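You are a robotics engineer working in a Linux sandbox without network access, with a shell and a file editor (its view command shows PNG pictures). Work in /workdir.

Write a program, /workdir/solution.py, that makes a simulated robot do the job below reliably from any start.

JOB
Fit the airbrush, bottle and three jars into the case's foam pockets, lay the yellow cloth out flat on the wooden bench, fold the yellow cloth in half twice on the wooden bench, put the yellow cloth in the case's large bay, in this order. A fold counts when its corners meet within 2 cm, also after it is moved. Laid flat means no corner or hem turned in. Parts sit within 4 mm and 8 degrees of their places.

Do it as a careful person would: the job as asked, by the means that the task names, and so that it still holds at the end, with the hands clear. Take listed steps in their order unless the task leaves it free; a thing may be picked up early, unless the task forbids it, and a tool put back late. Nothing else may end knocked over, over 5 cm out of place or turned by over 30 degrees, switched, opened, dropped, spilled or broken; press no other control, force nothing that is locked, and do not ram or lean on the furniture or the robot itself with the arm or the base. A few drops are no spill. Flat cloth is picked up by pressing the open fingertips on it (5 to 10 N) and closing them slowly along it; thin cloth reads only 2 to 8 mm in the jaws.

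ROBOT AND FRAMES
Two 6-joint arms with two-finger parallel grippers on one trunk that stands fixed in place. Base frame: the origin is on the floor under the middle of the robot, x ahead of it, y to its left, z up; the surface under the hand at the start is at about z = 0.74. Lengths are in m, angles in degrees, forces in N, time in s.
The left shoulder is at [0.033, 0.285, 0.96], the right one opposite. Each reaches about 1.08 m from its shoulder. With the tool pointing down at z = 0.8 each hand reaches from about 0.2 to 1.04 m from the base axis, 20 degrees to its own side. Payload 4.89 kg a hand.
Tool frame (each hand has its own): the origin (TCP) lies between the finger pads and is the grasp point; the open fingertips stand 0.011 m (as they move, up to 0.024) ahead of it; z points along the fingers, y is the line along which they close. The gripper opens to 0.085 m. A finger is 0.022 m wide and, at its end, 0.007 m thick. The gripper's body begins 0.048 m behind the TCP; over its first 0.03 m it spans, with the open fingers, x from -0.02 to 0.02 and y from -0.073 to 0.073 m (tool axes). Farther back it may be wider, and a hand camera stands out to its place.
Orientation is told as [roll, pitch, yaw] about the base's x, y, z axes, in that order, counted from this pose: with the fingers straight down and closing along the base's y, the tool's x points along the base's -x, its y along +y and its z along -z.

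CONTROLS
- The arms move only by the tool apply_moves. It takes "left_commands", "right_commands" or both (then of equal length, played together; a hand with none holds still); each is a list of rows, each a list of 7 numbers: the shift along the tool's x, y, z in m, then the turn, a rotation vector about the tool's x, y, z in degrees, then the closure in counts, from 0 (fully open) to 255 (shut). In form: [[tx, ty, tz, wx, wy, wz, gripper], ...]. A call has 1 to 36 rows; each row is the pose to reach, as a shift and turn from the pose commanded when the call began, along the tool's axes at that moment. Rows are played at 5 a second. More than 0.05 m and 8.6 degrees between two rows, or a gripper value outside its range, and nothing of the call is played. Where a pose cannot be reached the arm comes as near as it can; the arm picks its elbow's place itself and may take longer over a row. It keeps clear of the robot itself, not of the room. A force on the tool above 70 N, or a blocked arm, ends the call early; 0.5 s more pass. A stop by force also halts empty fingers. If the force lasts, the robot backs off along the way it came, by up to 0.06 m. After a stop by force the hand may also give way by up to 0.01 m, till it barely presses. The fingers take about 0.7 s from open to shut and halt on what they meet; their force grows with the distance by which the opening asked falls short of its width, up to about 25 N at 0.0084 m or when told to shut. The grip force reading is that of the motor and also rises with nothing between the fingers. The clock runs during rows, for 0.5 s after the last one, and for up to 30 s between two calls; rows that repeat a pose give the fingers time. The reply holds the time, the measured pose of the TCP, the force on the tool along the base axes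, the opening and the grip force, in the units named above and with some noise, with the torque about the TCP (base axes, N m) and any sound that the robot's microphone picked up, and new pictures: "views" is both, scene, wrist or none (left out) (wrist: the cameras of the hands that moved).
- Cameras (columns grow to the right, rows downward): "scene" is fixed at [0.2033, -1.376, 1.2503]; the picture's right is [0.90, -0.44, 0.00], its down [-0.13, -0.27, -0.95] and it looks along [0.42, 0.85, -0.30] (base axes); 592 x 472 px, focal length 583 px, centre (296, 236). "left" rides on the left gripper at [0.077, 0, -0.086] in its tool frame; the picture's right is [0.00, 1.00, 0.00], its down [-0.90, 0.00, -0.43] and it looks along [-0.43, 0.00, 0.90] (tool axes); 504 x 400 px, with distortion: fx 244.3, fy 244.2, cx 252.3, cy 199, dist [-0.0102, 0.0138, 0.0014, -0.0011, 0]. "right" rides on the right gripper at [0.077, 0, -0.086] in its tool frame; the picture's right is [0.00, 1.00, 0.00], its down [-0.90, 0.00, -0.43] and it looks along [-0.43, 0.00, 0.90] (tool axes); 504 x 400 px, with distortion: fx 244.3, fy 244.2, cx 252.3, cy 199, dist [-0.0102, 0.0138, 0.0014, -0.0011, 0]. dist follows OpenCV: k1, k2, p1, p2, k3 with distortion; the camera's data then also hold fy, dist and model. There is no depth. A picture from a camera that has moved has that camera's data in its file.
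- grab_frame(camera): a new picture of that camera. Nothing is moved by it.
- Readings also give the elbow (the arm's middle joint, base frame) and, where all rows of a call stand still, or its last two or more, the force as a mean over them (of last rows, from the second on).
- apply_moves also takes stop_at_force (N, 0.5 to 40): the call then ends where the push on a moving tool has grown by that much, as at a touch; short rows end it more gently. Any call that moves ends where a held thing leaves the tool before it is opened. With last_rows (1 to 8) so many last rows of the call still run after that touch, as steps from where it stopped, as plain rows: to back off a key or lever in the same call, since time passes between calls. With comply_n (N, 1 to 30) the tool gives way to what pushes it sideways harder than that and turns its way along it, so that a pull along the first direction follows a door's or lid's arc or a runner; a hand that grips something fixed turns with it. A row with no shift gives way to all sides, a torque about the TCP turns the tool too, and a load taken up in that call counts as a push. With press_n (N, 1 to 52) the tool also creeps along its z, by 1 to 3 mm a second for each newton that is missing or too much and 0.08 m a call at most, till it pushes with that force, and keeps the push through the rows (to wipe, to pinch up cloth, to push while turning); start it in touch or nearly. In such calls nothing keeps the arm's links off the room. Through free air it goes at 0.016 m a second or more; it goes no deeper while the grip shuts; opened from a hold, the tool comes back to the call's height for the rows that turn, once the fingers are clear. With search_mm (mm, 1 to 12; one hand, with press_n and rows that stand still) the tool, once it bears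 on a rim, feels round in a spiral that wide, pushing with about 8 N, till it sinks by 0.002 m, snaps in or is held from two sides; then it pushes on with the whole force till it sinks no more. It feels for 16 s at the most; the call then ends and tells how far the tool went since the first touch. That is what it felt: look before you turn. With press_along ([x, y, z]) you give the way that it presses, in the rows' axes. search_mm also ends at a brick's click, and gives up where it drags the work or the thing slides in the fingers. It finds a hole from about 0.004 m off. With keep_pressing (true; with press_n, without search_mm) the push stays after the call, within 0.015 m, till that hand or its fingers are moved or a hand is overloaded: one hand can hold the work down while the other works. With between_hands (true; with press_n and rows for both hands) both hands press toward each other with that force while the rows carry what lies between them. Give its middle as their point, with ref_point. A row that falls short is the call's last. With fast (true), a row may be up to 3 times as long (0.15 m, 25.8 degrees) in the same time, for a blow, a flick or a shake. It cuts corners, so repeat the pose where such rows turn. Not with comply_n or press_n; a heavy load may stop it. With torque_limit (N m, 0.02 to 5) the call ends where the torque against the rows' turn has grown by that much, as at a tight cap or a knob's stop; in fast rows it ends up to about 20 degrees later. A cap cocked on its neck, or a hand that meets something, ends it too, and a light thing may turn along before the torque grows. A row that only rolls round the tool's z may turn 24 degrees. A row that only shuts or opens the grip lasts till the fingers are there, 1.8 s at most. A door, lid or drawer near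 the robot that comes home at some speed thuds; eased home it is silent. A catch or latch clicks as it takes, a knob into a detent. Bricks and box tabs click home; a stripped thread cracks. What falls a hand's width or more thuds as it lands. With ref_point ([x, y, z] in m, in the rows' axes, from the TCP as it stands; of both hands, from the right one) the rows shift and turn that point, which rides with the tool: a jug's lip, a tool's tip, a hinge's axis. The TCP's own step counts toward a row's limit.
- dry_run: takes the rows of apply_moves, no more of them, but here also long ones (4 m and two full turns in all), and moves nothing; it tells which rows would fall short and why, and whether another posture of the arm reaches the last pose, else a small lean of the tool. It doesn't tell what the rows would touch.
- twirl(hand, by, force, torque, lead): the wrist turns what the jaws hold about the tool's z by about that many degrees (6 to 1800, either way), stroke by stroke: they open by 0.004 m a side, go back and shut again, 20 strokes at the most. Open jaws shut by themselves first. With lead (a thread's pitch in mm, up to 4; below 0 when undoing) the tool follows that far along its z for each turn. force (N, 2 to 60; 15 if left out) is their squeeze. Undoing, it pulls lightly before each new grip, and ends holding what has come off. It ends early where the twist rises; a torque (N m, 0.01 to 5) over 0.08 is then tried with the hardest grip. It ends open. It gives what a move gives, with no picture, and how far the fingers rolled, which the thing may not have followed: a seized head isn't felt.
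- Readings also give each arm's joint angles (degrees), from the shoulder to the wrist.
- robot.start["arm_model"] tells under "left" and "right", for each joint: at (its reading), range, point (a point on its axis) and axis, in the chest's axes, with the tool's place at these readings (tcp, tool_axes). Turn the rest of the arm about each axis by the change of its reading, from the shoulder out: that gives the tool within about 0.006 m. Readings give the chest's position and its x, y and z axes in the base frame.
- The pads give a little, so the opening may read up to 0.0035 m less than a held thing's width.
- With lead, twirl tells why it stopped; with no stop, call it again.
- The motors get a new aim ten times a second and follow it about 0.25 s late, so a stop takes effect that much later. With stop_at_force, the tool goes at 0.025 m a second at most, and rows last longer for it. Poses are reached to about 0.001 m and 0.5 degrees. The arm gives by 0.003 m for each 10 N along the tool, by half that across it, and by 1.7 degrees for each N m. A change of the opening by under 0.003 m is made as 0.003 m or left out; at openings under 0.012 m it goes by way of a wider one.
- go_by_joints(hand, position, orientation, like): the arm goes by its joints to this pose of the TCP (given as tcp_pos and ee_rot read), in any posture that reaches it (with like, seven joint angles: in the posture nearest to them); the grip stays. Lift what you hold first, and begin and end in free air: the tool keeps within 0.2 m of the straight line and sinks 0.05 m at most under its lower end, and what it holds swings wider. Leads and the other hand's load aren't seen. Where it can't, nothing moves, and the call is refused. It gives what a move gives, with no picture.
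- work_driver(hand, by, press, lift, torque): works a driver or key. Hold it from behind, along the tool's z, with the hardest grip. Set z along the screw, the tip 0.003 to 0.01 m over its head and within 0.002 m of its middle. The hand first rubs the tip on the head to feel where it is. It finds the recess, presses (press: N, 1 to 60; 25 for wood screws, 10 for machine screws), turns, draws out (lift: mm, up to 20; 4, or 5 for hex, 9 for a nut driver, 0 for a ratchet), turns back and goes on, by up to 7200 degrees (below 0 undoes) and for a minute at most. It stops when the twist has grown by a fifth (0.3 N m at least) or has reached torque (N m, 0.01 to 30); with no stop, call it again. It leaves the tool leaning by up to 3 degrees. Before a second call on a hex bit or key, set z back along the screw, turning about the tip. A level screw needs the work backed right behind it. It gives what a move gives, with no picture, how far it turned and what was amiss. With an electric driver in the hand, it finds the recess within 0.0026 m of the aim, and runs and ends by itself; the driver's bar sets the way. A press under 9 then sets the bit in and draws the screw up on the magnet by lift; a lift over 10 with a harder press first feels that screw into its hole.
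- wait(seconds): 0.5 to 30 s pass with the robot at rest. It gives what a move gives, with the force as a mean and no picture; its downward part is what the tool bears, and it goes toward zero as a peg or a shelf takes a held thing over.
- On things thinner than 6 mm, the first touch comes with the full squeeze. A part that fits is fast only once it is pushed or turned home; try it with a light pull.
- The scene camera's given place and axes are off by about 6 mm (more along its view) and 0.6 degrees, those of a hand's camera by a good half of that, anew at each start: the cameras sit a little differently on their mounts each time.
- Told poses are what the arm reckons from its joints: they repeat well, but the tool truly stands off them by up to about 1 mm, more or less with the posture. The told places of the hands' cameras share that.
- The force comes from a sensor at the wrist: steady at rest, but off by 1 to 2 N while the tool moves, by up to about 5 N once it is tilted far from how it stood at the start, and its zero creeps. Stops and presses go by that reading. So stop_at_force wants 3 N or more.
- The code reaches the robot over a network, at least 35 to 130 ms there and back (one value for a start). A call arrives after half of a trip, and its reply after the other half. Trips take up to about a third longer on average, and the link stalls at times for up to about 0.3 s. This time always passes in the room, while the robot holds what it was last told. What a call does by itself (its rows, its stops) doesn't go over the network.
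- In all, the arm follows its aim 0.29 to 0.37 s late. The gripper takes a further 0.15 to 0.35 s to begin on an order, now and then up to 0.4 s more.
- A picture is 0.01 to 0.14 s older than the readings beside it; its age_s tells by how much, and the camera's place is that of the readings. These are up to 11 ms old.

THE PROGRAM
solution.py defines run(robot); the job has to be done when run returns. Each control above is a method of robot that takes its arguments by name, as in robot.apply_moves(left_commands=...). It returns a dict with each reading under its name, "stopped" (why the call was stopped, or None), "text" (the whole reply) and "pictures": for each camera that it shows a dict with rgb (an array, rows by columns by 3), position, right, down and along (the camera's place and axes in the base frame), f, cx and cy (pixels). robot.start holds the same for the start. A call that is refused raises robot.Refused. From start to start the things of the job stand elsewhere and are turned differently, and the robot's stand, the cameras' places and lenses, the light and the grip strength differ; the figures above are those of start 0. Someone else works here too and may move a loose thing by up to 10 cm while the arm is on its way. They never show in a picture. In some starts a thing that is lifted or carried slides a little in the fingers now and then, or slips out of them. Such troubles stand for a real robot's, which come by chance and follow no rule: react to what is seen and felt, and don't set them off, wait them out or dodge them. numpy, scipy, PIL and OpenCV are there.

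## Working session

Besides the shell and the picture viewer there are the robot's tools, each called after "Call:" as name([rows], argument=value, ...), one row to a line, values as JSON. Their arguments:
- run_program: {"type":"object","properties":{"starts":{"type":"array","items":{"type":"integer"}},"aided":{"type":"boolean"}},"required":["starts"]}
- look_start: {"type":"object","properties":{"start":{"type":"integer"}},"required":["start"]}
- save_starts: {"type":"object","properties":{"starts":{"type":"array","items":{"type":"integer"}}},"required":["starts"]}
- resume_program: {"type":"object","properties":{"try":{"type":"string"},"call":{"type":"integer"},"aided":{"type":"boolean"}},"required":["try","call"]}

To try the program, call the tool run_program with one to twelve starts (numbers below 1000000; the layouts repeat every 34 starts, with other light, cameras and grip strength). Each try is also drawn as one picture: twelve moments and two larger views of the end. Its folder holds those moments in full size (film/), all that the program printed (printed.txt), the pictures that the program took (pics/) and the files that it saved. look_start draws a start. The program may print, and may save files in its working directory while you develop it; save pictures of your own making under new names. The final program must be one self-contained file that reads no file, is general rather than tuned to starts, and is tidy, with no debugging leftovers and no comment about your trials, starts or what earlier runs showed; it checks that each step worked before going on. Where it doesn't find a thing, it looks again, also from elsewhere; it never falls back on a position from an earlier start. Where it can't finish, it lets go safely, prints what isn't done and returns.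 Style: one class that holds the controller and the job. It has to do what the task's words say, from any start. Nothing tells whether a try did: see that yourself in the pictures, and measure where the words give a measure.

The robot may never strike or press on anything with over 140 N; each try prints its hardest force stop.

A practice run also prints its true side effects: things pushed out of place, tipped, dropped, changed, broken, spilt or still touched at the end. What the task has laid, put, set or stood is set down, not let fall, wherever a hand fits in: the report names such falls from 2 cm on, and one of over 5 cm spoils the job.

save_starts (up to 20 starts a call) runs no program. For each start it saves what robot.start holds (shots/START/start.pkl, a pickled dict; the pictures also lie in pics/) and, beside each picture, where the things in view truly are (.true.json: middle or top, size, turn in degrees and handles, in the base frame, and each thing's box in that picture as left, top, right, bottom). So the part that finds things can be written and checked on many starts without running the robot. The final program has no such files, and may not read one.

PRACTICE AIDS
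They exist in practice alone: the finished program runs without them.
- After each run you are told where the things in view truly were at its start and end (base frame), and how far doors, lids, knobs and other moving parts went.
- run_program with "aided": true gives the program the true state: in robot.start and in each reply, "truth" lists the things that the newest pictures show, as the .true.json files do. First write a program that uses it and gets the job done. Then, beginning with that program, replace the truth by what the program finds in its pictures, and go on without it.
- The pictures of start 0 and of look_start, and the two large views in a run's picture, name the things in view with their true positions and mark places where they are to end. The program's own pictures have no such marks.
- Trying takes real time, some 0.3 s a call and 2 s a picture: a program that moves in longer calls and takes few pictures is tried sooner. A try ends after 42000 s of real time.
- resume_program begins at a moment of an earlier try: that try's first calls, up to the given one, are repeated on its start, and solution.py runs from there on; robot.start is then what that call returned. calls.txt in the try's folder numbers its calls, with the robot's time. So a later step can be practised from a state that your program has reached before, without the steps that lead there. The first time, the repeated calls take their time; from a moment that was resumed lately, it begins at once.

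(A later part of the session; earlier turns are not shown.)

View /workdir/v/a.png

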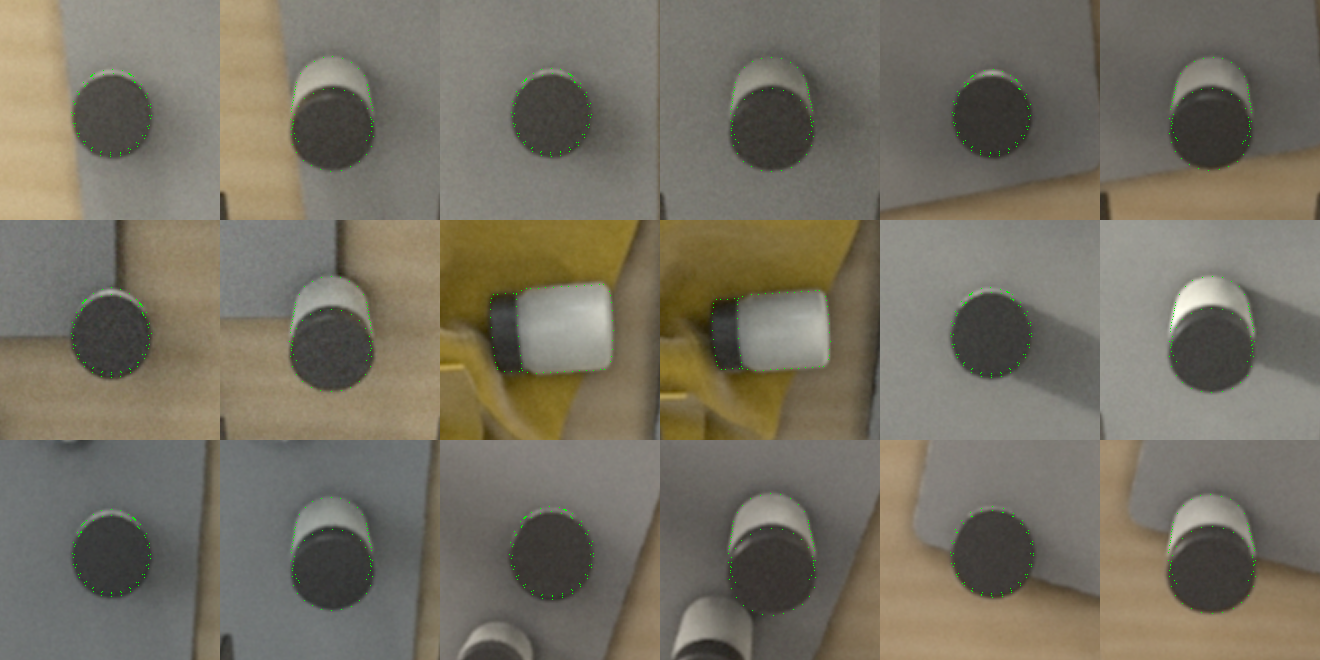

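```bash
cd /workdir && ls && ls src exp tools runs && wc -l src/*.py exp/*.py
```

```text
exp
pics
runs
shots
solution.py
src
start0
tools
v
exp:
c1.py
c2.py
c3.py
c4.py
c5.py
common.py
d1.py

runs:
003_start0
004_start12
004_start16
005_start10
005_start12
005_start14
005_start16
005_start18
005_start20
005_start39
005_start5
006_start1
006_start12
006_start14
006_start16
006_start18
006_start20
006_start5
006_start8
007_start12
007_start16
007_start39
007_start46
007_start5
007_start50
008_start114
008_start12
008_start148
008_start38
008_start46
008_start6
008_start80
009_start0
009_start1
009_start10
009_start11
009_start2
009_start3
009_start4
009_start5
009_start6
009_start7
009_start8
009_start9

src:
00_head.py
05_camera.py
06_colour.py
07_edges.py
08_things.py
09_parts.py
10_class.py
20_arm.py
30_motion.py
60_space.py
70_air.py
75_lay.py
dev.py

tools:
build.py
dry.py
fake.py
lib.py
mont.py
sheet.py
show.sh
t_cal.py
t_case.py
t_close.py
t_fing.py
t_ik.py
t_space.py
t_survey.py
t_wall.py
  109 src/00_head.py
   40 src/05_camera.py
   85 src/06_colour.py
   81 src/07_edges.py
   98 src/08_things.py
  170 src/09_parts.py
   15 src/10_class.py
   93 src/20_arm.py
  127 src/30_motion.py
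   16 src/60_space.py
  125 src/70_air.py
   97 src/75_lay.py
   44 src/dev.py
   37 exp/c1.py
   63 exp/c2.py
   35 exp/c3.py
   56 exp/c4.py
   61 exp/c5.py
   59 exp/common.py
   26 exp/d1.py
 1437 total
```

```bash
cd /workdir && cat src/00_head.py src/05_camera.py src/06_colour.py src/07_edges.py
```

```text
"""Packs an airbrush kit into its case, then spreads, folds and stows the yellow cloth."""
import itertools
from types import SimpleNamespace as Record

import cv2
import numpy as np
from scipy import ndimage, optimize
from scipy.spatial.transform import Rotation

HANDS = ("left", "right")
OTHER = {"left": "right", "right": "left"}
UP = np.array([0.0, 0.0, 1.0])
TOOL_DOWN = np.diag([-1.0, 1.0, -1.0])
FULL_OPENING = 0.0853
CAMERA_PLACE = np.array([0.077, 0.0, -0.086])
HAND_BALLS = np.array([[0.08, 0, -0.095, 0.032], [0.05, 0, -0.125, 0.03], [0, 0.045, -0.06, 0.028],
                       [0, -0.045, -0.06, 0.028], [0, 0.035, -0.01, 0.022], [0, -0.035, -0.01, 0.022],
                       [0, 0, 0.005, 0.02]])
FINGER_REACH = 0.0238
# Straight pieces of the open gripper's outline as its own camera sees it: one half, tool axes, mm.
GRIPPER_EDGES = np.array([[9.1, -43.1, 9.0, 9.2, -47.8, 9.1], [-10.9, -42.4, -25.7, -10.9, -42.5, 8.4],
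                          [-9.1, -42.9, 11.0, 5.4, -42.8, 11.0], [-11.0, -45.4, -27.0, -11.0, -42.3, -27.0],
                          [17.2, -21.7, -58.7, 17.1, -29.1, -50.1], [11.0, -7.2, -49.7, 10.9, -13.6, -49.6],
                          [10.9, -0.6, -51.6, 10.6, -6.0, -50.0], [7.7, -55.1, -9.7, 7.7, -55.1, -24.6],
                          [8.4, -58.4, -32.6, 7.9, -65.3, -34.6]]).reshape(-1, 2, 3) / 1000

BENCH_SIZE = (0.79, 1.19)
BOARD_SIZE = (0.2, 0.24, 0.008)
MAP_STEP = 0.004

# The case in its own axes: the origin under its middle, the large bay toward +y.
CASE_SIZE = (0.2386, 0.3426, 0.0315)
BAY_MIDDLE, BAY_SIZE = np.array([0.0, 0.066, 0.004]), (0.232, 0.204)
FOAM_TOP, POCKET_FLOOR = 0.0245, 0.0135
ROUND_POCKETS = [(0.0838, -0.0677, 0.0199), (0.0239, -0.0657, 0.0164), (-0.0319, -0.0657, 0.0164), (-0.0877, -0.0657, 0.0164)]
AIRBRUSH_POCKET = np.array([
    (-81.7, -138), (-81.7, -121.2), (-52.7, -121.2), (-52.7, -95.8), (-33.1, -95.8), (-33.1, -121.2), (-18.6, -121.2),
    (-18.6, -111.4), (-7, -111.4), (-7, -121.2), (3.1, -121.2), (3.1, -103.7), (30.8, -103.7), (30.8, -121.2),
    (71.8, -121.2), (71.8, -138), (30.8, -138), (30.8, -155.5), (3.1, -155.5), (3.1, -138), (-3, -138), (-3, -163.5),
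    (-22.9, -163.5), (-22.9, -138)]) / 1000

CLOTH_SIDE = 0.33
HANG_HEIGHT = 0.52
HOLDS_CLOTH = 0.0007


class Trouble(Exception):
    """A step that can't be done."""


def unit(v):
    v = np.asarray(v, float)
    return v / max(np.linalg.norm(v), 1e-12)


def norm(v):
    return float(np.linalg.norm(v))


def wrap(degrees):
    return (degrees + 180.0) % 360.0 - 180.0


def turn(axis, degrees):
    return Rotation.from_rotvec(unit(axis) * degrees, degrees=True).as_matrix()


def tool(roll=0.0, pitch=0.0, yaw=0.0):
    """Tool axes (as columns) for an orientation as the robot tells it."""
    return Rotation.from_euler("xyz", [roll, pitch, yaw], degrees=True).as_matrix() @ TOOL_DOWN


def heading(v):
    return float(np.degrees(np.arctan2(v[1], v[0])))


def toward(degrees):
    return np.array([np.cos(np.radians(degrees)), np.sin(np.radians(degrees)), 0.0])


def at_height(p, z):
    return np.array([p[0], p[1], z], float)


def finger_reach(opening):
    """How far the fingertips stand ahead of the TCP."""
    return float(np.interp(opening, [0, 0.02, 0.04, 0.055, 0.07, FULL_OPENING], [FINGER_REACH, 0.0237, 0.0225, 0.0202, 0.0165, 0.011]))


def angle_about(axis, a, b):
    """Angle from a to b round the axis."""
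    a, b = a - axis * (a @ axis), b - axis * (b @ axis)
    return float(np.degrees(np.arctan2(axis @ np.cross(a, b), a @ b)))


def gap_between(balls, others):
    return float(np.min(np.linalg.norm(balls[:, None, :3] - others[None, :, :3], axis=2) - balls[:, 3:] - others[:, 3]))


def box_at(middle, yaw, size, top):
    return Record(middle=at_height(middle, 0), yaw=yaw, half=np.array(size[:2]) / 2, top=top)


def outside(box, points):
    """Level distance of points from an upright box, below zero inside it."""
    local = np.abs((np.asarray(points)[..., :2] - box.middle[:2]) @ turn(UP, box.yaw)[:2, :2]) - box.half
    return np.linalg.norm(np.maximum(local, 0), axis=-1) + np.minimum(local.max(axis=-1), 0)


def project(view, points):
    """Pixels of points given in the base frame."""
    q = (np.asarray(points, float) - view.origin) @ view.axes
    depth = np.maximum(q[..., 2], 1e-3)
    x, y = np.clip(q[..., 0] / depth, -3, 3), np.clip(q[..., 1] / depth, -3, 3)
    k1, k2, p1, p2, k3 = view.dist
    r2 = x * x + y * y
    gain = 1 + r2 * (k1 + r2 * (k2 + r2 * k3))
    return np.stack([view.fx * (x * gain + 2 * p1 * x * y + p2 * (r2 + 2 * x * x)) + view.cx,
                     view.fy * (y * gain + p1 * (r2 + 2 * y * y) + 2 * p2 * x * y) + view.cy], axis=-1)


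def rays(view, pixels):
    """Unit directions, in the base frame, that pixels look along."""
    pixels = np.asarray(pixels, float)
    matrix = np.array([[view.fx, 0, view.cx], [0, view.fy, view.cy], [0, 0, 1]])
    flat = cv2.undistortPoints(pixels.reshape(-1, 1, 2), matrix, view.dist).reshape(-1, 2)
    d = np.c_[flat, np.ones(len(flat))] @ view.axes.T
    return (d / np.linalg.norm(d, axis=1, keepdims=True)).reshape(pixels.shape[:-1] + (3,))


def on_plane(view, pixels, z):
    d = rays(view, pixels)
    return view.origin + d * ((z - view.origin[2]) / np.minimum(d[..., 2:], -1e-3))


def meet(origins, directions):
    """The point nearest to several rays, and its mean distance from them."""
    across = [np.eye(3) - np.outer(d, d) for d in directions]
    point = np.linalg.lstsq(np.vstack(across), np.concatenate([a @ o for a, o in zip(across, origins)]), rcond=None)[0]
    return point, float(np.mean([norm(a @ (point - o)) for a, o in zip(across, origins)]))


def as_view(picture):
    axes = np.column_stack([picture["right"], picture["down"], picture["along"]])
    return Record(rgb=np.ascontiguousarray(picture["rgb"]), origin=np.array(picture["position"], float),
                  axes=Rotation.from_matrix(axes).as_matrix(), fx=picture["f"], fy=picture.get("fy", picture["f"]),
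                  cx=picture["cx"], cy=picture["cy"], dist=np.array(picture.get("dist", np.zeros(5)), float))


def add_colours(view, wood=None):
    """Gives a view its brightness and its red and blue tints, all counted from those of the wood."""
    soft = cv2.GaussianBlur(view.rgb.astype(np.float32), (0, 0), 0.8) + 2
    light = soft[..., 1]
    red, blue = np.log(soft[..., 0] / light), np.log(soft[..., 2] / light)
    if wood is None:
        woody = (light > 60) & (blue < -0.17) & (blue > -0.6) & (red > 0.02) & (red < 0.32)
        wood = [float(np.median(c[woody])) for c in (red, blue, light)] if woody.sum() > 5000 else (0.15, -0.32, 120.0)
    view.wood, view.red, view.blue, view.light = wood, red - wood[0], blue - wood[1], light / wood[2]
    woody = tinted(view, "wood") > 0.7
    if woody.sum() > 5000:
        view.light /= np.median(view.light[woody])
    view.seen = np.ones(light.shape, bool)
    return view


def tinted(view, name):
    """How well each pixel has a tint, from 0 to 1."""
    red, blue, red_spread, blue_spread = {
        "wood": (0, 0, 0.08, 0.15), "grey": (-0.14, 0.27, 0.12, 0.17), "blue": (-0.7, 0.73, 0.38, 0.32),
        "red": (1.3, 0.05, 0.75, 0.4), "orange": (0.48, -0.5, 0.27, 0.42), "case": (-0.3, 0.47, 0.16, 0.16),
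        "teal": (-0.62, 0.3, 0.33, 0.15)}[name]
    return np.exp(-(((view.red - red) / red_spread) ** 2 + ((view.blue - blue) / blue_spread) ** 2) ** 2)


def hide(view, bodies):
    """Marks what convex bodies, each given by its corners, cover in a view."""
    cover = np.zeros(view.seen.shape, np.uint8)
    for corners in bodies:
        if np.min((corners - view.origin) @ view.axes[:, 2]) > 0.01:
            cv2.fillConvexPoly(cover, cv2.convexHull(np.clip(project(view, corners), -3000, 3000).astype(np.int32)), 1)
    view.seen &= cover == 0


def gripper_bodies(opening):
    """The gripper as convex bodies in tool axes, a little larger than it is."""
    half, ahead = max(opening, 0) / 2, finger_reach(opening)
    block = lambda x, ys, zs: np.array(list(itertools.product((-x, x), ys, zs)))
    pad = block(0.0125, (half - 0.0015, half + 0.0145), (ahead - 0.04, ahead + 0.0015))
    link = np.vstack([block(0.021, (half + 0.002, half + 0.034), (ahead - 0.05, ahead - 0.042)), block(0.021, (0.004, 0.05), (-0.068,))])
    palm = np.vstack([block(0.013, (-0.016, 0.016), (-0.048,)), block(0.03, (-0.03, 0.03), (-0.066,))])
    return [palm] + [body * [1, side, 1] for body in (pad, link) for side in (1, -1)]


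def disc(radius):
    return cv2.getStructuringElement(cv2.MORPH_ELLIPSE, (2 * radius + 1, 2 * radius + 1))


def opened(mask, radius):
    return cv2.morphologyEx(mask.astype(np.uint8), cv2.MORPH_OPEN, disc(radius)) > 0


def closed(mask, radius):
    return cv2.morphologyEx(mask.astype(np.uint8), cv2.MORPH_CLOSE, disc(radius)) > 0


def grown(mask, radius):
    return cv2.dilate(mask.astype(np.uint8), disc(radius)) > 0


def patches(mask, least):
    """The mask's connected patches of at least so many pixels, the largest first."""
    count, labels, stats, _ = cv2.connectedComponentsWithStats(mask.astype(np.uint8))
    order = sorted(range(1, count), key=lambda k: -stats[k, cv2.CC_STAT_AREA])
    return [labels == k for k in order if stats[k, cv2.CC_STAT_AREA] >= least]


def sample(image, pixels, outside=0.0):
    """The image's values at pixel positions of any shape."""
    pixels = np.asarray(pixels)
    return ndimage.map_coordinates(np.asarray(image, np.float32), [pixels[..., 1], pixels[..., 0]], order=1, cval=outside)


def yellow(view):
    """Mask of the yellow cloth."""
    hue = (view.red > -0.2) & (view.red < 0.1 - 0.2 * view.blue) & (view.red < 0.26)
    sure = opened(hue & (view.blue < -0.45) & (view.light > 0.25), 2)
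    likely = opened(hue & (view.blue < -0.24) & (view.light > 0.06), 1)
    mask = np.zeros_like(likely)
    for patch in patches(likely, 40):
        if (patch & sure).sum() > 0.1 * patch.sum():
            mask |= patch
    return ndimage.binary_fill_holes(closed(mask, 3))


def along_lines(lines, step):
    """Points spread along straight lines, with the lines' directions there."""
    points, ways = [], []
    for a, b in np.asarray(lines, float):
        count = max(int(norm(b - a) / step), 1)
        points.append(a + (b - a) * (np.arange(count)[:, None] + 0.5) / count)
        ways.append(np.tile(unit(b - a), (count, 1)))
    return np.vstack(points), np.vstack(ways)


def edge_normals(view, points, ways):
    """Pixels of points on edges, and the directions square to the edges, to the right of their ways in the picture."""
    pixels = project(view, points)
    run = project(view, points + 1e-4 * ways) - pixels
    return pixels, run[:, ::-1] * [-1, 1] / np.maximum(np.linalg.norm(run, axis=1, keepdims=True), 1e-9)


def edges_near(image, pixels, normals, reach, signed=True):
    """Where, within reach along each normal, the image rises most steeply, and how steeply."""
    steps = np.arange(-reach - 1.5, reach + 1.6, 0.5)
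    profile = sample(image, pixels[:, None] + steps[:, None] * normals[:, None], np.nan)
    rise = profile[:, 4:] - profile[:, :-4]
    rise = np.where(np.isnan(rise).any(axis=1, keepdims=True), 0, rise if signed else np.abs(rise))
    rows, k = np.arange(len(rise)), 1 + np.argmax(rise[:, 1:-1] * (1 - 0.3 * (steps[3:-3] / reach) ** 2), axis=1)
    before, peak, after = rise[rows, k - 1], rise[rows, k], rise[rows, k + 1]
    offset = steps[k + 2] + 0.25 * np.clip((after - before) / np.maximum(2 * peak - before - after, 1e-6), -1, 1)
    return pixels + offset[:, None] * normals, peak * ((peak >= before) & (peak >= after))


def fit_edges(model, guess, spread, reaches, faint, signed=True):
    """Fits a model to edges in pictures, starting from a guess that is good to about the spread.

    For given numbers, the model gives one (view, image, points, ways) for each picture. The result holds the numbers
    and, for each point, whether an edge was found right there."""
    guess, spread = np.asarray(guess, float), np.asarray(spread, float)
    shift = np.zeros(len(guess))
    pixels = lambda x: np.vstack([project(view, points) for view, _, points, _ in model(guess + x * spread)])
    for reach in reaches:
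        found = []
        for view, image, points, ways in model(guess + shift * spread):
            here, normals = edge_normals(view, points, ways)
            found.append((normals, *edges_near(image, here, normals, reach, signed)))
        normals, targets, strength = (np.concatenate(column) for column in zip(*found))
        here = pixels(shift)
        slopes = np.column_stack([((pixels(shift + 0.01 * e) - here) * normals).sum(axis=1) / 0.01 for e in np.eye(len(guess))])
        wanted, step = ((targets - here) * normals).sum(axis=1), np.zeros(len(guess))
        for scale in np.geomspace(reach, 0.4, 6):
            weight = np.clip(strength / faint - 1, 0, 1) / (1 + ((wanted - slopes @ step) / scale) ** 2) ** 2
            step = np.linalg.solve(slopes.T @ (slopes * weight[:, None]) + np.eye(len(guess)), slopes.T @ (weight * wanted) - shift)
        shift = shift + step
    misfit = wanted - slopes @ step
    return Record(numbers=guess + shift * spread, hits=(strength > faint) & (np.abs(misfit) < 0.8), misfit=misfit)


def remounted(view, error):
    """The view, with its camera shifted and turned by an error in its own axes."""
    return Record(**{**vars(view), "origin": view.origin + view.axes @ error[:3],
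                     "axes": view.axes @ Rotation.from_rotvec(error[3:]).as_matrix()})


def mount_error(views):
    """How far a hand's camera sits off its told place, from views (in tool axes) of the open gripper."""
    points, ways = along_lines(GRIPPER_EDGES, 0.002)
    points, ways = np.vstack([points, points * [1, -1, 1]]), np.vstack([ways, ways * [-1, 1, -1]])
    greys = [cv2.GaussianBlur(view.rgb[..., 1].astype(np.float32), (0, 0), 0.6) for view in views]
    blurred = np.mean([np.log(cv2.GaussianBlur(grey, (0, 0), 1.5) + 10) for grey in greys], axis=0)
    shifts = np.mgrid[-0.01:0.0101:0.001, -0.01:0.0101:0.001, -0.018:0.0181:0.0015].reshape(3, -1).T
    pixels = project(views[0], points - (shifts @ views[0].axes.T)[:, None])
    across = 2.5 * edge_normals(views[0], points, ways)[1]
    rise = sample(blurred, pixels + across, np.nan) - sample(blurred, pixels - across, np.nan)
    best = shifts[np.nan_to_num(np.clip(rise, -0.2, 0.6)).sum(axis=1).argmax()]
    fit = fit_edges(lambda error: [(remounted(view, error), grey, points, ways) for view, grey in zip(views, greys)],
                    [*best, 0, 0, 0], [0.003, 0.003, 0.005, 0.001, 0.001, 0.001], (5, 3, 2, 2), faint=8)
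    return fit.numbers, fit.hits.mean()


def in_tool_axes(view, pose):
    p, R = pose
    return Record(**{**vars(view), "origin": R.T @ (view.origin - p), "axes": R.T @ view.axes})
```

```bash
cd /workdir && cat src/08_things.py src/09_parts.py
```

```text
def from_above(views, mark, z, grid):
    """The mean, over the views, of what mark gives for each pixel, on a level grid; NaN where none of them sees it."""
    points = grid + z * UP
    total, weights = 0.0, 0.0
    for view in views:
        pixels, line = project(view, points), points - view.origin
        weight = (sample(view.seen, pixels) > 0.99) * (line @ view.axes[:, 2] > 0.02) * (line[..., 2] ** 2 / (line ** 2).sum(axis=-1)) ** 3
        total, weights = total + weight * sample(mark(view), pixels), weights + weight
    return np.where(weights > 0.01, total / np.maximum(weights, 1e-6), np.nan)


def best_match(maps, stencils, yaws, grid):
    """Where and how turned stencils, functions of level points, fit maps on a grid best; also the fit, up to 1."""
    offsets = np.stack(np.mgrid[-60:61, -60:61], axis=-1) * MAP_STEP
    best = (-np.inf,)
    for yaw in yaws:
        kernels = [stencil(*(offsets @ turn(UP, yaw)[:2, :2]).T).T.astype(np.float32) for stencil in stencils]
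        score = sum(cv2.filter2D(np.nan_to_num(m).astype(np.float32), -1, k, borderType=cv2.BORDER_CONSTANT) for m, k in zip(maps, kernels))
        fit = score.max() / sum(np.maximum(k, 0).sum() for k in kernels)
        if fit > best[0]:
            best = (fit, grid[np.unravel_index(score.argmax(), score.shape)], yaw)
    return best


def within(x, y, size, margin=0.0):
    return (np.abs(x) < size[0] / 2 + margin) & (np.abs(y) < size[1] / 2 + margin)


def framed(size):
    """A stencil that is 1 on a rectangle and -1 on a frame round it."""
    return lambda x, y: 2.0 * within(x, y, size) - within(x, y, size, 0.02)


def find_bench(views, top):
    grid = np.stack(np.mgrid[0:1.5:MAP_STEP, -0.9:1.0:MAP_STEP, 0:1], axis=-1)[:, :, 0]
    wood = np.nan_to_num(from_above(views, lambda view: tinted(view, "wood") - 0.3, top, grid))
    score = cv2.blur(wood, tuple(int(side / MAP_STEP) for side in BENCH_SIZE[::-1]), borderType=cv2.BORDER_CONSTANT)
    middle, half = grid[np.unravel_index(score.argmax(), score.shape)], np.array(BENCH_SIZE) / 2
    bench = Record(near=middle[0] - half[0], far=middle[0] + half[0], right=middle[1] - half[1], left=middle[1] + half[1])
    bench.grid = np.stack(np.mgrid[bench.near:bench.far:MAP_STEP, bench.right:bench.left:MAP_STEP, 0:1], axis=-1)[:, :, 0]
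    return bench


def find_board(views, top, grid):
    grey = from_above(views, lambda view: tinted(view, "grey") * (view.light > 0.42) - 0.5 * tinted(view, "wood"), top + 0.008, grid)
    fit, middle, yaw = best_match([grey], [framed(BOARD_SIZE)], range(0, 180, 3), grid)
    return box_at(middle, yaw, BOARD_SIZE, top + BOARD_SIZE[2]) if fit > 0.35 else None


def find_heap(views, mark, top, height, grid):
    """A box round the largest patch of one colour."""
    found = patches(closed(np.nan_to_num(from_above(views, mark, top + 0.02, grid)) > 0.4, 2), 150)
    if not found:
        return None
    middle, size, yaw = cv2.minAreaRect((1000 * grid[found[0]][:, :2]).astype(np.float32))
    return box_at(np.array(middle) / 1000, yaw, np.array(size) / 1000, top + height)


def spot_case(views, top, grid):
    """The case's place and turn to a centimetre and a few degrees, or None."""
    dull = lambda view: np.maximum(tinted(view, "case"), tinted(view, "grey")) * (view.light < 0.68)
    maps = [from_above(views, lambda view: np.maximum(dull(view), tinted(view, "orange")) - 0.5 * tinted(view, "wood"), top + 0.024, grid),
            from_above(views, lambda view: tinted(view, "case") - tinted(view, "grey") - tinted(view, "orange"), top + 0.02, grid)]
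    halves = lambda x, y: 0.5 * within(x, y, CASE_SIZE) * np.sign(y - BAY_MIDDLE[1] + BAY_SIZE[1] / 2)
    fit, middle, yaw = best_match(maps, [framed(CASE_SIZE), halves], range(0, 360, 4), grid)
    return np.array([middle[0], middle[1], yaw]) if fit > 0.3 else None


def case_outline(eye):
    """The edges, seen from the eye, where the case meets the bench and the foam meets the pockets' floors."""
    corners = np.array([(-1, -1), (1, -1), (1, 1), (-1, 1)]) * CASE_SIZE[:2] / 2
    circles = [[(x, y) + radius * toward(-a)[:2] / 0.994 for a in range(0, 360, 15)] for x, y, radius in ROUND_POCKETS]
    points, ways = [], []
    for loop, step, low, high in [(corners, 0.008, 0, CASE_SIZE[2])] + [(p, 0.004, POCKET_FLOOR, FOAM_TOP) for p in circles + [AIRBRUSH_POCKET]]:
        loop = np.c_[loop, np.zeros(len(loop))]
        p, w = along_lines(np.stack([loop, np.roll(loop, -1, axis=0)], axis=1), step)
        p[:, 2] = np.where(((eye - p) * np.cross(w, UP)).sum(axis=1) > 0, low, high)
        points.append(p)
        ways.append(w)
    return np.vstack(points), np.vstack(ways)


def fit_case(views, top, guess, reaches):
    """The case's place and turn, to under a millimetre, and the share of its edges in view that were found."""
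    frame = lambda x: (np.array([x[0], x[1], top]), turn(UP, x[2]))
    p, R = frame(guess)
    outlines = [case_outline(R.T @ (view.origin - p)) for view in views]
    images = [np.where(view.seen, cv2.GaussianBlur(view.rgb[..., 0] - view.rgb[..., 2].astype(np.float32), (0, 0), 0.6), np.nan) for view in views]

    def model(x):
        p, R = frame(x)
        return [(view, image, p + points @ R.T, ways @ R.T) for view, image, (points, ways) in zip(views, images, outlines)]

    fit = fit_edges(model, guess, [0.01, 0.01, 4], reaches, faint=4)
    in_view = sum((sample(view.seen, project(view, points)) > 0.99).sum() for view, _, points, _ in model(fit.numbers))
    return fit.numbers, fit.hits.sum() / (in_view + 20)


def solid(origin, axis, *profile):
    """A body of revolution; each row of the profile gives a height and a radius, in mm, and the colour from there on."""
    axis = np.array(axis, float)
    first = unit(np.cross(axis, [0.3, 0.5, 0.8]))
    return Record(origin=np.array(origin) / 1000, axes=np.column_stack([first, np.cross(axis, first), axis]),
                  profile=np.array([row[:2] for row in profile]) / 1000, colours=[row[2] for row in profile])


JAR = Record(name="jar", mark="dark", mark_at=np.array([0, 0, 0.042]), mark_size=0.024, radius=0.016, length=0.046, solids=[
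    solid((0, 0, 0), UP, (0, 0, "white"), (0, 14, "white"), (2, 16, "white"), (32, 16, "white"), (36, 14.7, "dark"),
          (45, 14.7, "dark"), (46, 13.7, "dark"), (46, 0, None))])
BOTTLE = Record(name="bottle", mark="blue", mark_at=np.array([0, 0, 0.078]), mark_size=0.02, radius=0.0195, length=0.084, solids=[
    solid((0, 0, 0), UP, (0, 0, "white"), (0, 16.5, "white"), (3, 19.5, "white"), (55, 19.5, "white"), (68.5, 10.8, "blue"),
          (83, 10.8, "blue"), (84, 9.8, "blue"), (84, 0, None))])
AIRBRUSH = Record(name="airbrush", mark="red", mark_at=np.array([0.042, 0, 0]), mark_size=0.03, radius=0.007, length=0.15, solids=[
    solid((0, 0, 0), (1, 0, 0), (-75, 0, "chrome"), (-75, 2, "chrome"), (-52, 6.2, "chrome"), (14.5, 6.2, "red"), (35, 5.9, "red"),
          (57, 4.6, "red"), (74, 2.6, "red"), (75, 0, None)),
    solid((-37.3, 0, 0), (0, 1, 0), (6, 3.3, "chrome"), (21, 7.2, "chrome"), (33, 7.2, "chrome"), (33, 0, None)),
    solid((-7.3, 0, 0), (0, -1, 0), (6, 4.8, "chrome"), (16, 4.8, "chrome"), (16, 7, "chrome"), (25.5, 7, "chrome"),
          (25.5, 3.7, "chrome"), (32, 3.7, "chrome"), (32, 0, None))])
RING = np.array([toward(a) for a in range(0, 360, 15)])


def part_outline(kind, eye):
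    """The edges of a part that are seen from the eye, by colour: points, and ways that have the colour on their right."""
    found = []
    for body in kind.solids:
        e = body.axes.T @ (eye - body.origin)
        (h, r), runs = body.profile.T, np.diff(body.profile, axis=0)
        bands = runs / np.linalg.norm(runs, axis=1, keepdims=True)
        faces = bands[:, :1] * (RING @ e - r[:-1, None]) - bands[:, 1:] * (e[2] - h[:-1, None]) > 0
        edges = []
        for k, (up, out) in enumerate(bands):
            for end, other, sign in ((k, k - 1, 1), (k + 1, k + 1, -1)):
                if 0 <= other < len(bands):
                    ring = RING[faces[k] & (~faces[other] | (body.colours[other] != body.colours[k]))][::1 if r[end] > 0.01 else 2]
                    edges.append((k, r[end] * ring + h[end] * UP, ring[:, [1, 0, 2]] * [-1, 1, 0], sign * (out * ring + up * UP)))
            cosine = (up * r[k] + out * (e[2] - h[k])) / max(up * norm(e[:2]), 1e-9)
            count = int(runs[k, 0] / 0.003)
            if count and abs(cosine) < 1:
                t = (np.arange(count)[:, None] + 0.5) / count
                for side in (1, -1):
                    ray = toward(heading(e) + side * np.degrees(np.arccos(cosine)))
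                    edges.append((k, (r[k] + t * runs[k, 1]) * ray + (h[k] + t * runs[k, 0]) * UP,
                                  np.tile(out * ray + up * UP, (count, 1)), np.tile(out * UP - up * ray, (count, 1))))
        points, ways, inward = (np.vstack([edge[n] for edge in edges]) for n in (1, 2, 3))
        ways *= np.sign((np.cross(points - e, ways) * inward).sum(axis=1, keepdims=True))
        found.append((body.origin + points @ body.axes.T, ways @ body.axes.T,
                      np.concatenate([np.full(len(edge[1]), body.colours[edge[0]], "U6") for edge in edges])))
    points, ways, colours = (np.concatenate(column) for column in zip(*found))
    sight = points[:, None] + np.arange(0.004, 0.08, 0.004)[:, None] * unit(eye - points.mean(axis=0))
    clear = np.ones(len(points), bool)
    for body in kind.solids:
        x, y, z = ((sight - body.origin) @ body.axes).T
        clear &= ~(np.hypot(x, y) < np.interp(z, *body.profile.T, left=0, right=0) - 0.0015).any(axis=0)
    return {colour: (points[clear & (colours == colour)], ways[clear & (colours == colour)]) for colour in np.unique(colours[clear])}


def add_marks(view):
    """Gives a view, for each of the parts' colours, an image that is high on it, and one that tells where it may be."""
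    if not hasattr(view, "marks"):
        red, green, blue = (cv2.GaussianBlur(view.rgb.astype(np.float32), (0, 0), 0.6) / view.wood[2]).transpose(2, 0, 1)
        grey = tinted(view, "grey") ** 0.3
        marks = {"dark": (-1.5 * green, grey * (view.light < 0.7)), "white": (blue, grey * (view.light > 0.45)), "chrome": (green, grey),
                 "blue": (1.3 * (blue - red), tinted(view, "blue") ** 0.3), "red": (1.5 * (red - green), tinted(view, "red") ** 0.3)}
        view.marks = {name: (np.where(view.seen, level, np.nan), likely) for name, (level, likely) in marks.items()}
    return view


def pick(image, pixels):
    """The image's values at the nearest pixels; NaN outside it."""
    column, row = np.moveaxis(np.rint(pixels).astype(int), -1, 0)
    inside = (row >= 0) & (row < image.shape[0]) & (column >= 0) & (column < image.shape[1])
    return np.where(inside, image[row * inside, column * inside], np.nan)


def part_scores(kind, views, places, R):
    """How well the views show a part, turned as given, at each of several places; 1 at best."""
    sums, counts = {}, {}
    for view in views:
        middle = places.mean(axis=0)
        wide = max(1.5, 0.002 * view.fx / norm(view.origin - middle))
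        for colour, (points, ways) in part_outline(kind, R.T @ (view.origin - middle)).items():
            level, likely = view.marks[colour]
            across = wide * edge_normals(view, middle + points @ R.T, ways @ R.T)[1]
            pixels = project(view, places[:, None] + points @ R.T)
            step = pick(level, pixels + across) - pick(level, pixels - across)
            good = np.clip((np.abs(step) if colour == "chrome" else step) / 0.2, -0.5, 1) * pick(likely, pixels + across)
            sums[colour] = sums.get(colour, 0) + np.nansum(good, axis=1)
            counts[colour] = counts.get(colour, 0) + np.isfinite(good).sum(axis=1)
    whole = sum(sums.values()) / (sum(counts.values()) + 6)
    return np.minimum(whole, (sums.get(kind.mark, 0) / (counts.get(kind.mark, 0) + 3) + whole) / 2)


def mark_spots(kind, view, top):
    """Pixels at which a view shows a patch like the part's lid, cap or handle, the most telling first."""
    if kind is JAR:
        image = tinted(view, "grey") ** 0.5 * np.clip((0.62 - view.light) / 0.25, 0, 1)
    else:
        image = tinted(view, kind.mark)
    size = 0.3 * kind.mark_size * view.fx / (view.origin[2] - top)
    image = (image * view.seen).astype(np.float32)
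    blobs = cv2.GaussianBlur(image, (0, 0), 0.7 * size) - cv2.GaussianBlur(image, (0, 0), 2.2 * size)
    peaks = np.argwhere((blobs > 0.08) & (blobs == ndimage.maximum_filter(blobs, int(4 * size) | 1)))
    return peaks[np.argsort(-blobs[tuple(peaks.T)])][:, ::-1].astype(float)


def resting_turns(kind):
    """The ways in which a part may rest, each with the height of its origin over what it rests on."""
    if kind is AIRBRUSH:
        return [(turn(UP, yaw) @ turn([1, 0, 0], roll), kind.radius) for yaw in range(0, 360, 6) for roll in (0, 180)]
    lying = [(turn(UP, yaw) @ turn([0, 1, 0], 90), kind.radius) for yaw in range(0, 360, 10)]
    return lying + [(np.eye(3), 0.0)]


def refine_part(kind, views, p, R, spread=(0.004, 0.004, 0.004, 2.0)):
    """Fits a part's pose to the edges in the views."""
    centre = kind.mark_at / 2
    for reaches in ((4, 2), (2, 2)):
        outlines = [(view, part_outline(kind, R.T @ (view.origin - p))) for view in views]
        middle, axes = p + R @ centre, R

        def pose(x):
            turned = Rotation.from_rotvec(x[3:], degrees=True).as_matrix() @ axes
            return middle + x[:3] - turned @ centre, turned

        def model(x):
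            q, S = pose(x)
            return [(view, view.marks[colour][0], q + points @ S.T, ways @ S.T)
                    for view, outline in outlines for colour, (points, ways) in outline.items()]

        p, R = pose(fit_edges(model, np.zeros(6), [*spread, spread[3], 6.0], reaches, faint=0.05).numbers)
    return Record(kind=kind, p=p, R=R, score=float(part_scores(kind, views, p[None], R)[0]))


def middle_of(part):
    return part.p + part.R[:, 2] * (0 if part.kind is AIRBRUSH else part.kind.length / 2)


def find_parts(kind, views, top, wanted):
    """All parts of a kind that the views show at places that are wanted, the surest first."""
    views = [add_marks(view) for view in views]
    around = np.stack(np.mgrid[-3:4, -3:4, 0:1], axis=-1).reshape(-1, 3) * (0.003 if kind is AIRBRUSH else 0.002)
    parts = []
    for view in views:
        spots = [px for px in mark_spots(kind, view, top) if wanted(on_plane(view, px, top + 0.03))][:8]
        for pixel in spots:
            if any(norm(project(view, part.p + part.R @ kind.mark_at) - pixel) < 6 and part.score > 0.6 for part in parts):
                continue
            guesses = []
            for R, height in resting_turns(kind):
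                mark = on_plane(view, pixel, top + 0.004 + height + (R @ kind.mark_at)[2])
                scores = part_scores(kind, [view], mark - R @ kind.mark_at + around, R)
                guesses.append((scores.max(), mark + around[scores.argmax()], R))
            best = None
            for _, mark, R in sorted(guesses, key=lambda guess: -guess[0])[:3] + guesses[-1:]:
                line = (view.origin - mark) / (view.origin[2] - mark[2])
                places = (mark - R @ kind.mark_at + np.arange(-0.004, 0.046, 0.003)[:, None, None] * line + around[::2] / 2).reshape(-1, 3)
                scores = part_scores(kind, views, places, R) - 0.5 * (places[:, 2] - places[:, 2].min())
                if best is None or scores.max() > best[0]:
                    best = (scores.max(), places[scores.argmax()], R)
            if best[0] > 0.25:
                parts.append(refine_part(kind, views, *best[1:]))
    kept = []
    for part in sorted(parts, key=lambda part: -part.score):
        if part.score > 0.35 and all(norm(middle_of(part) - middle_of(other)) > 0.028 for other in kept):
            kept.append(part)
    return kept
```

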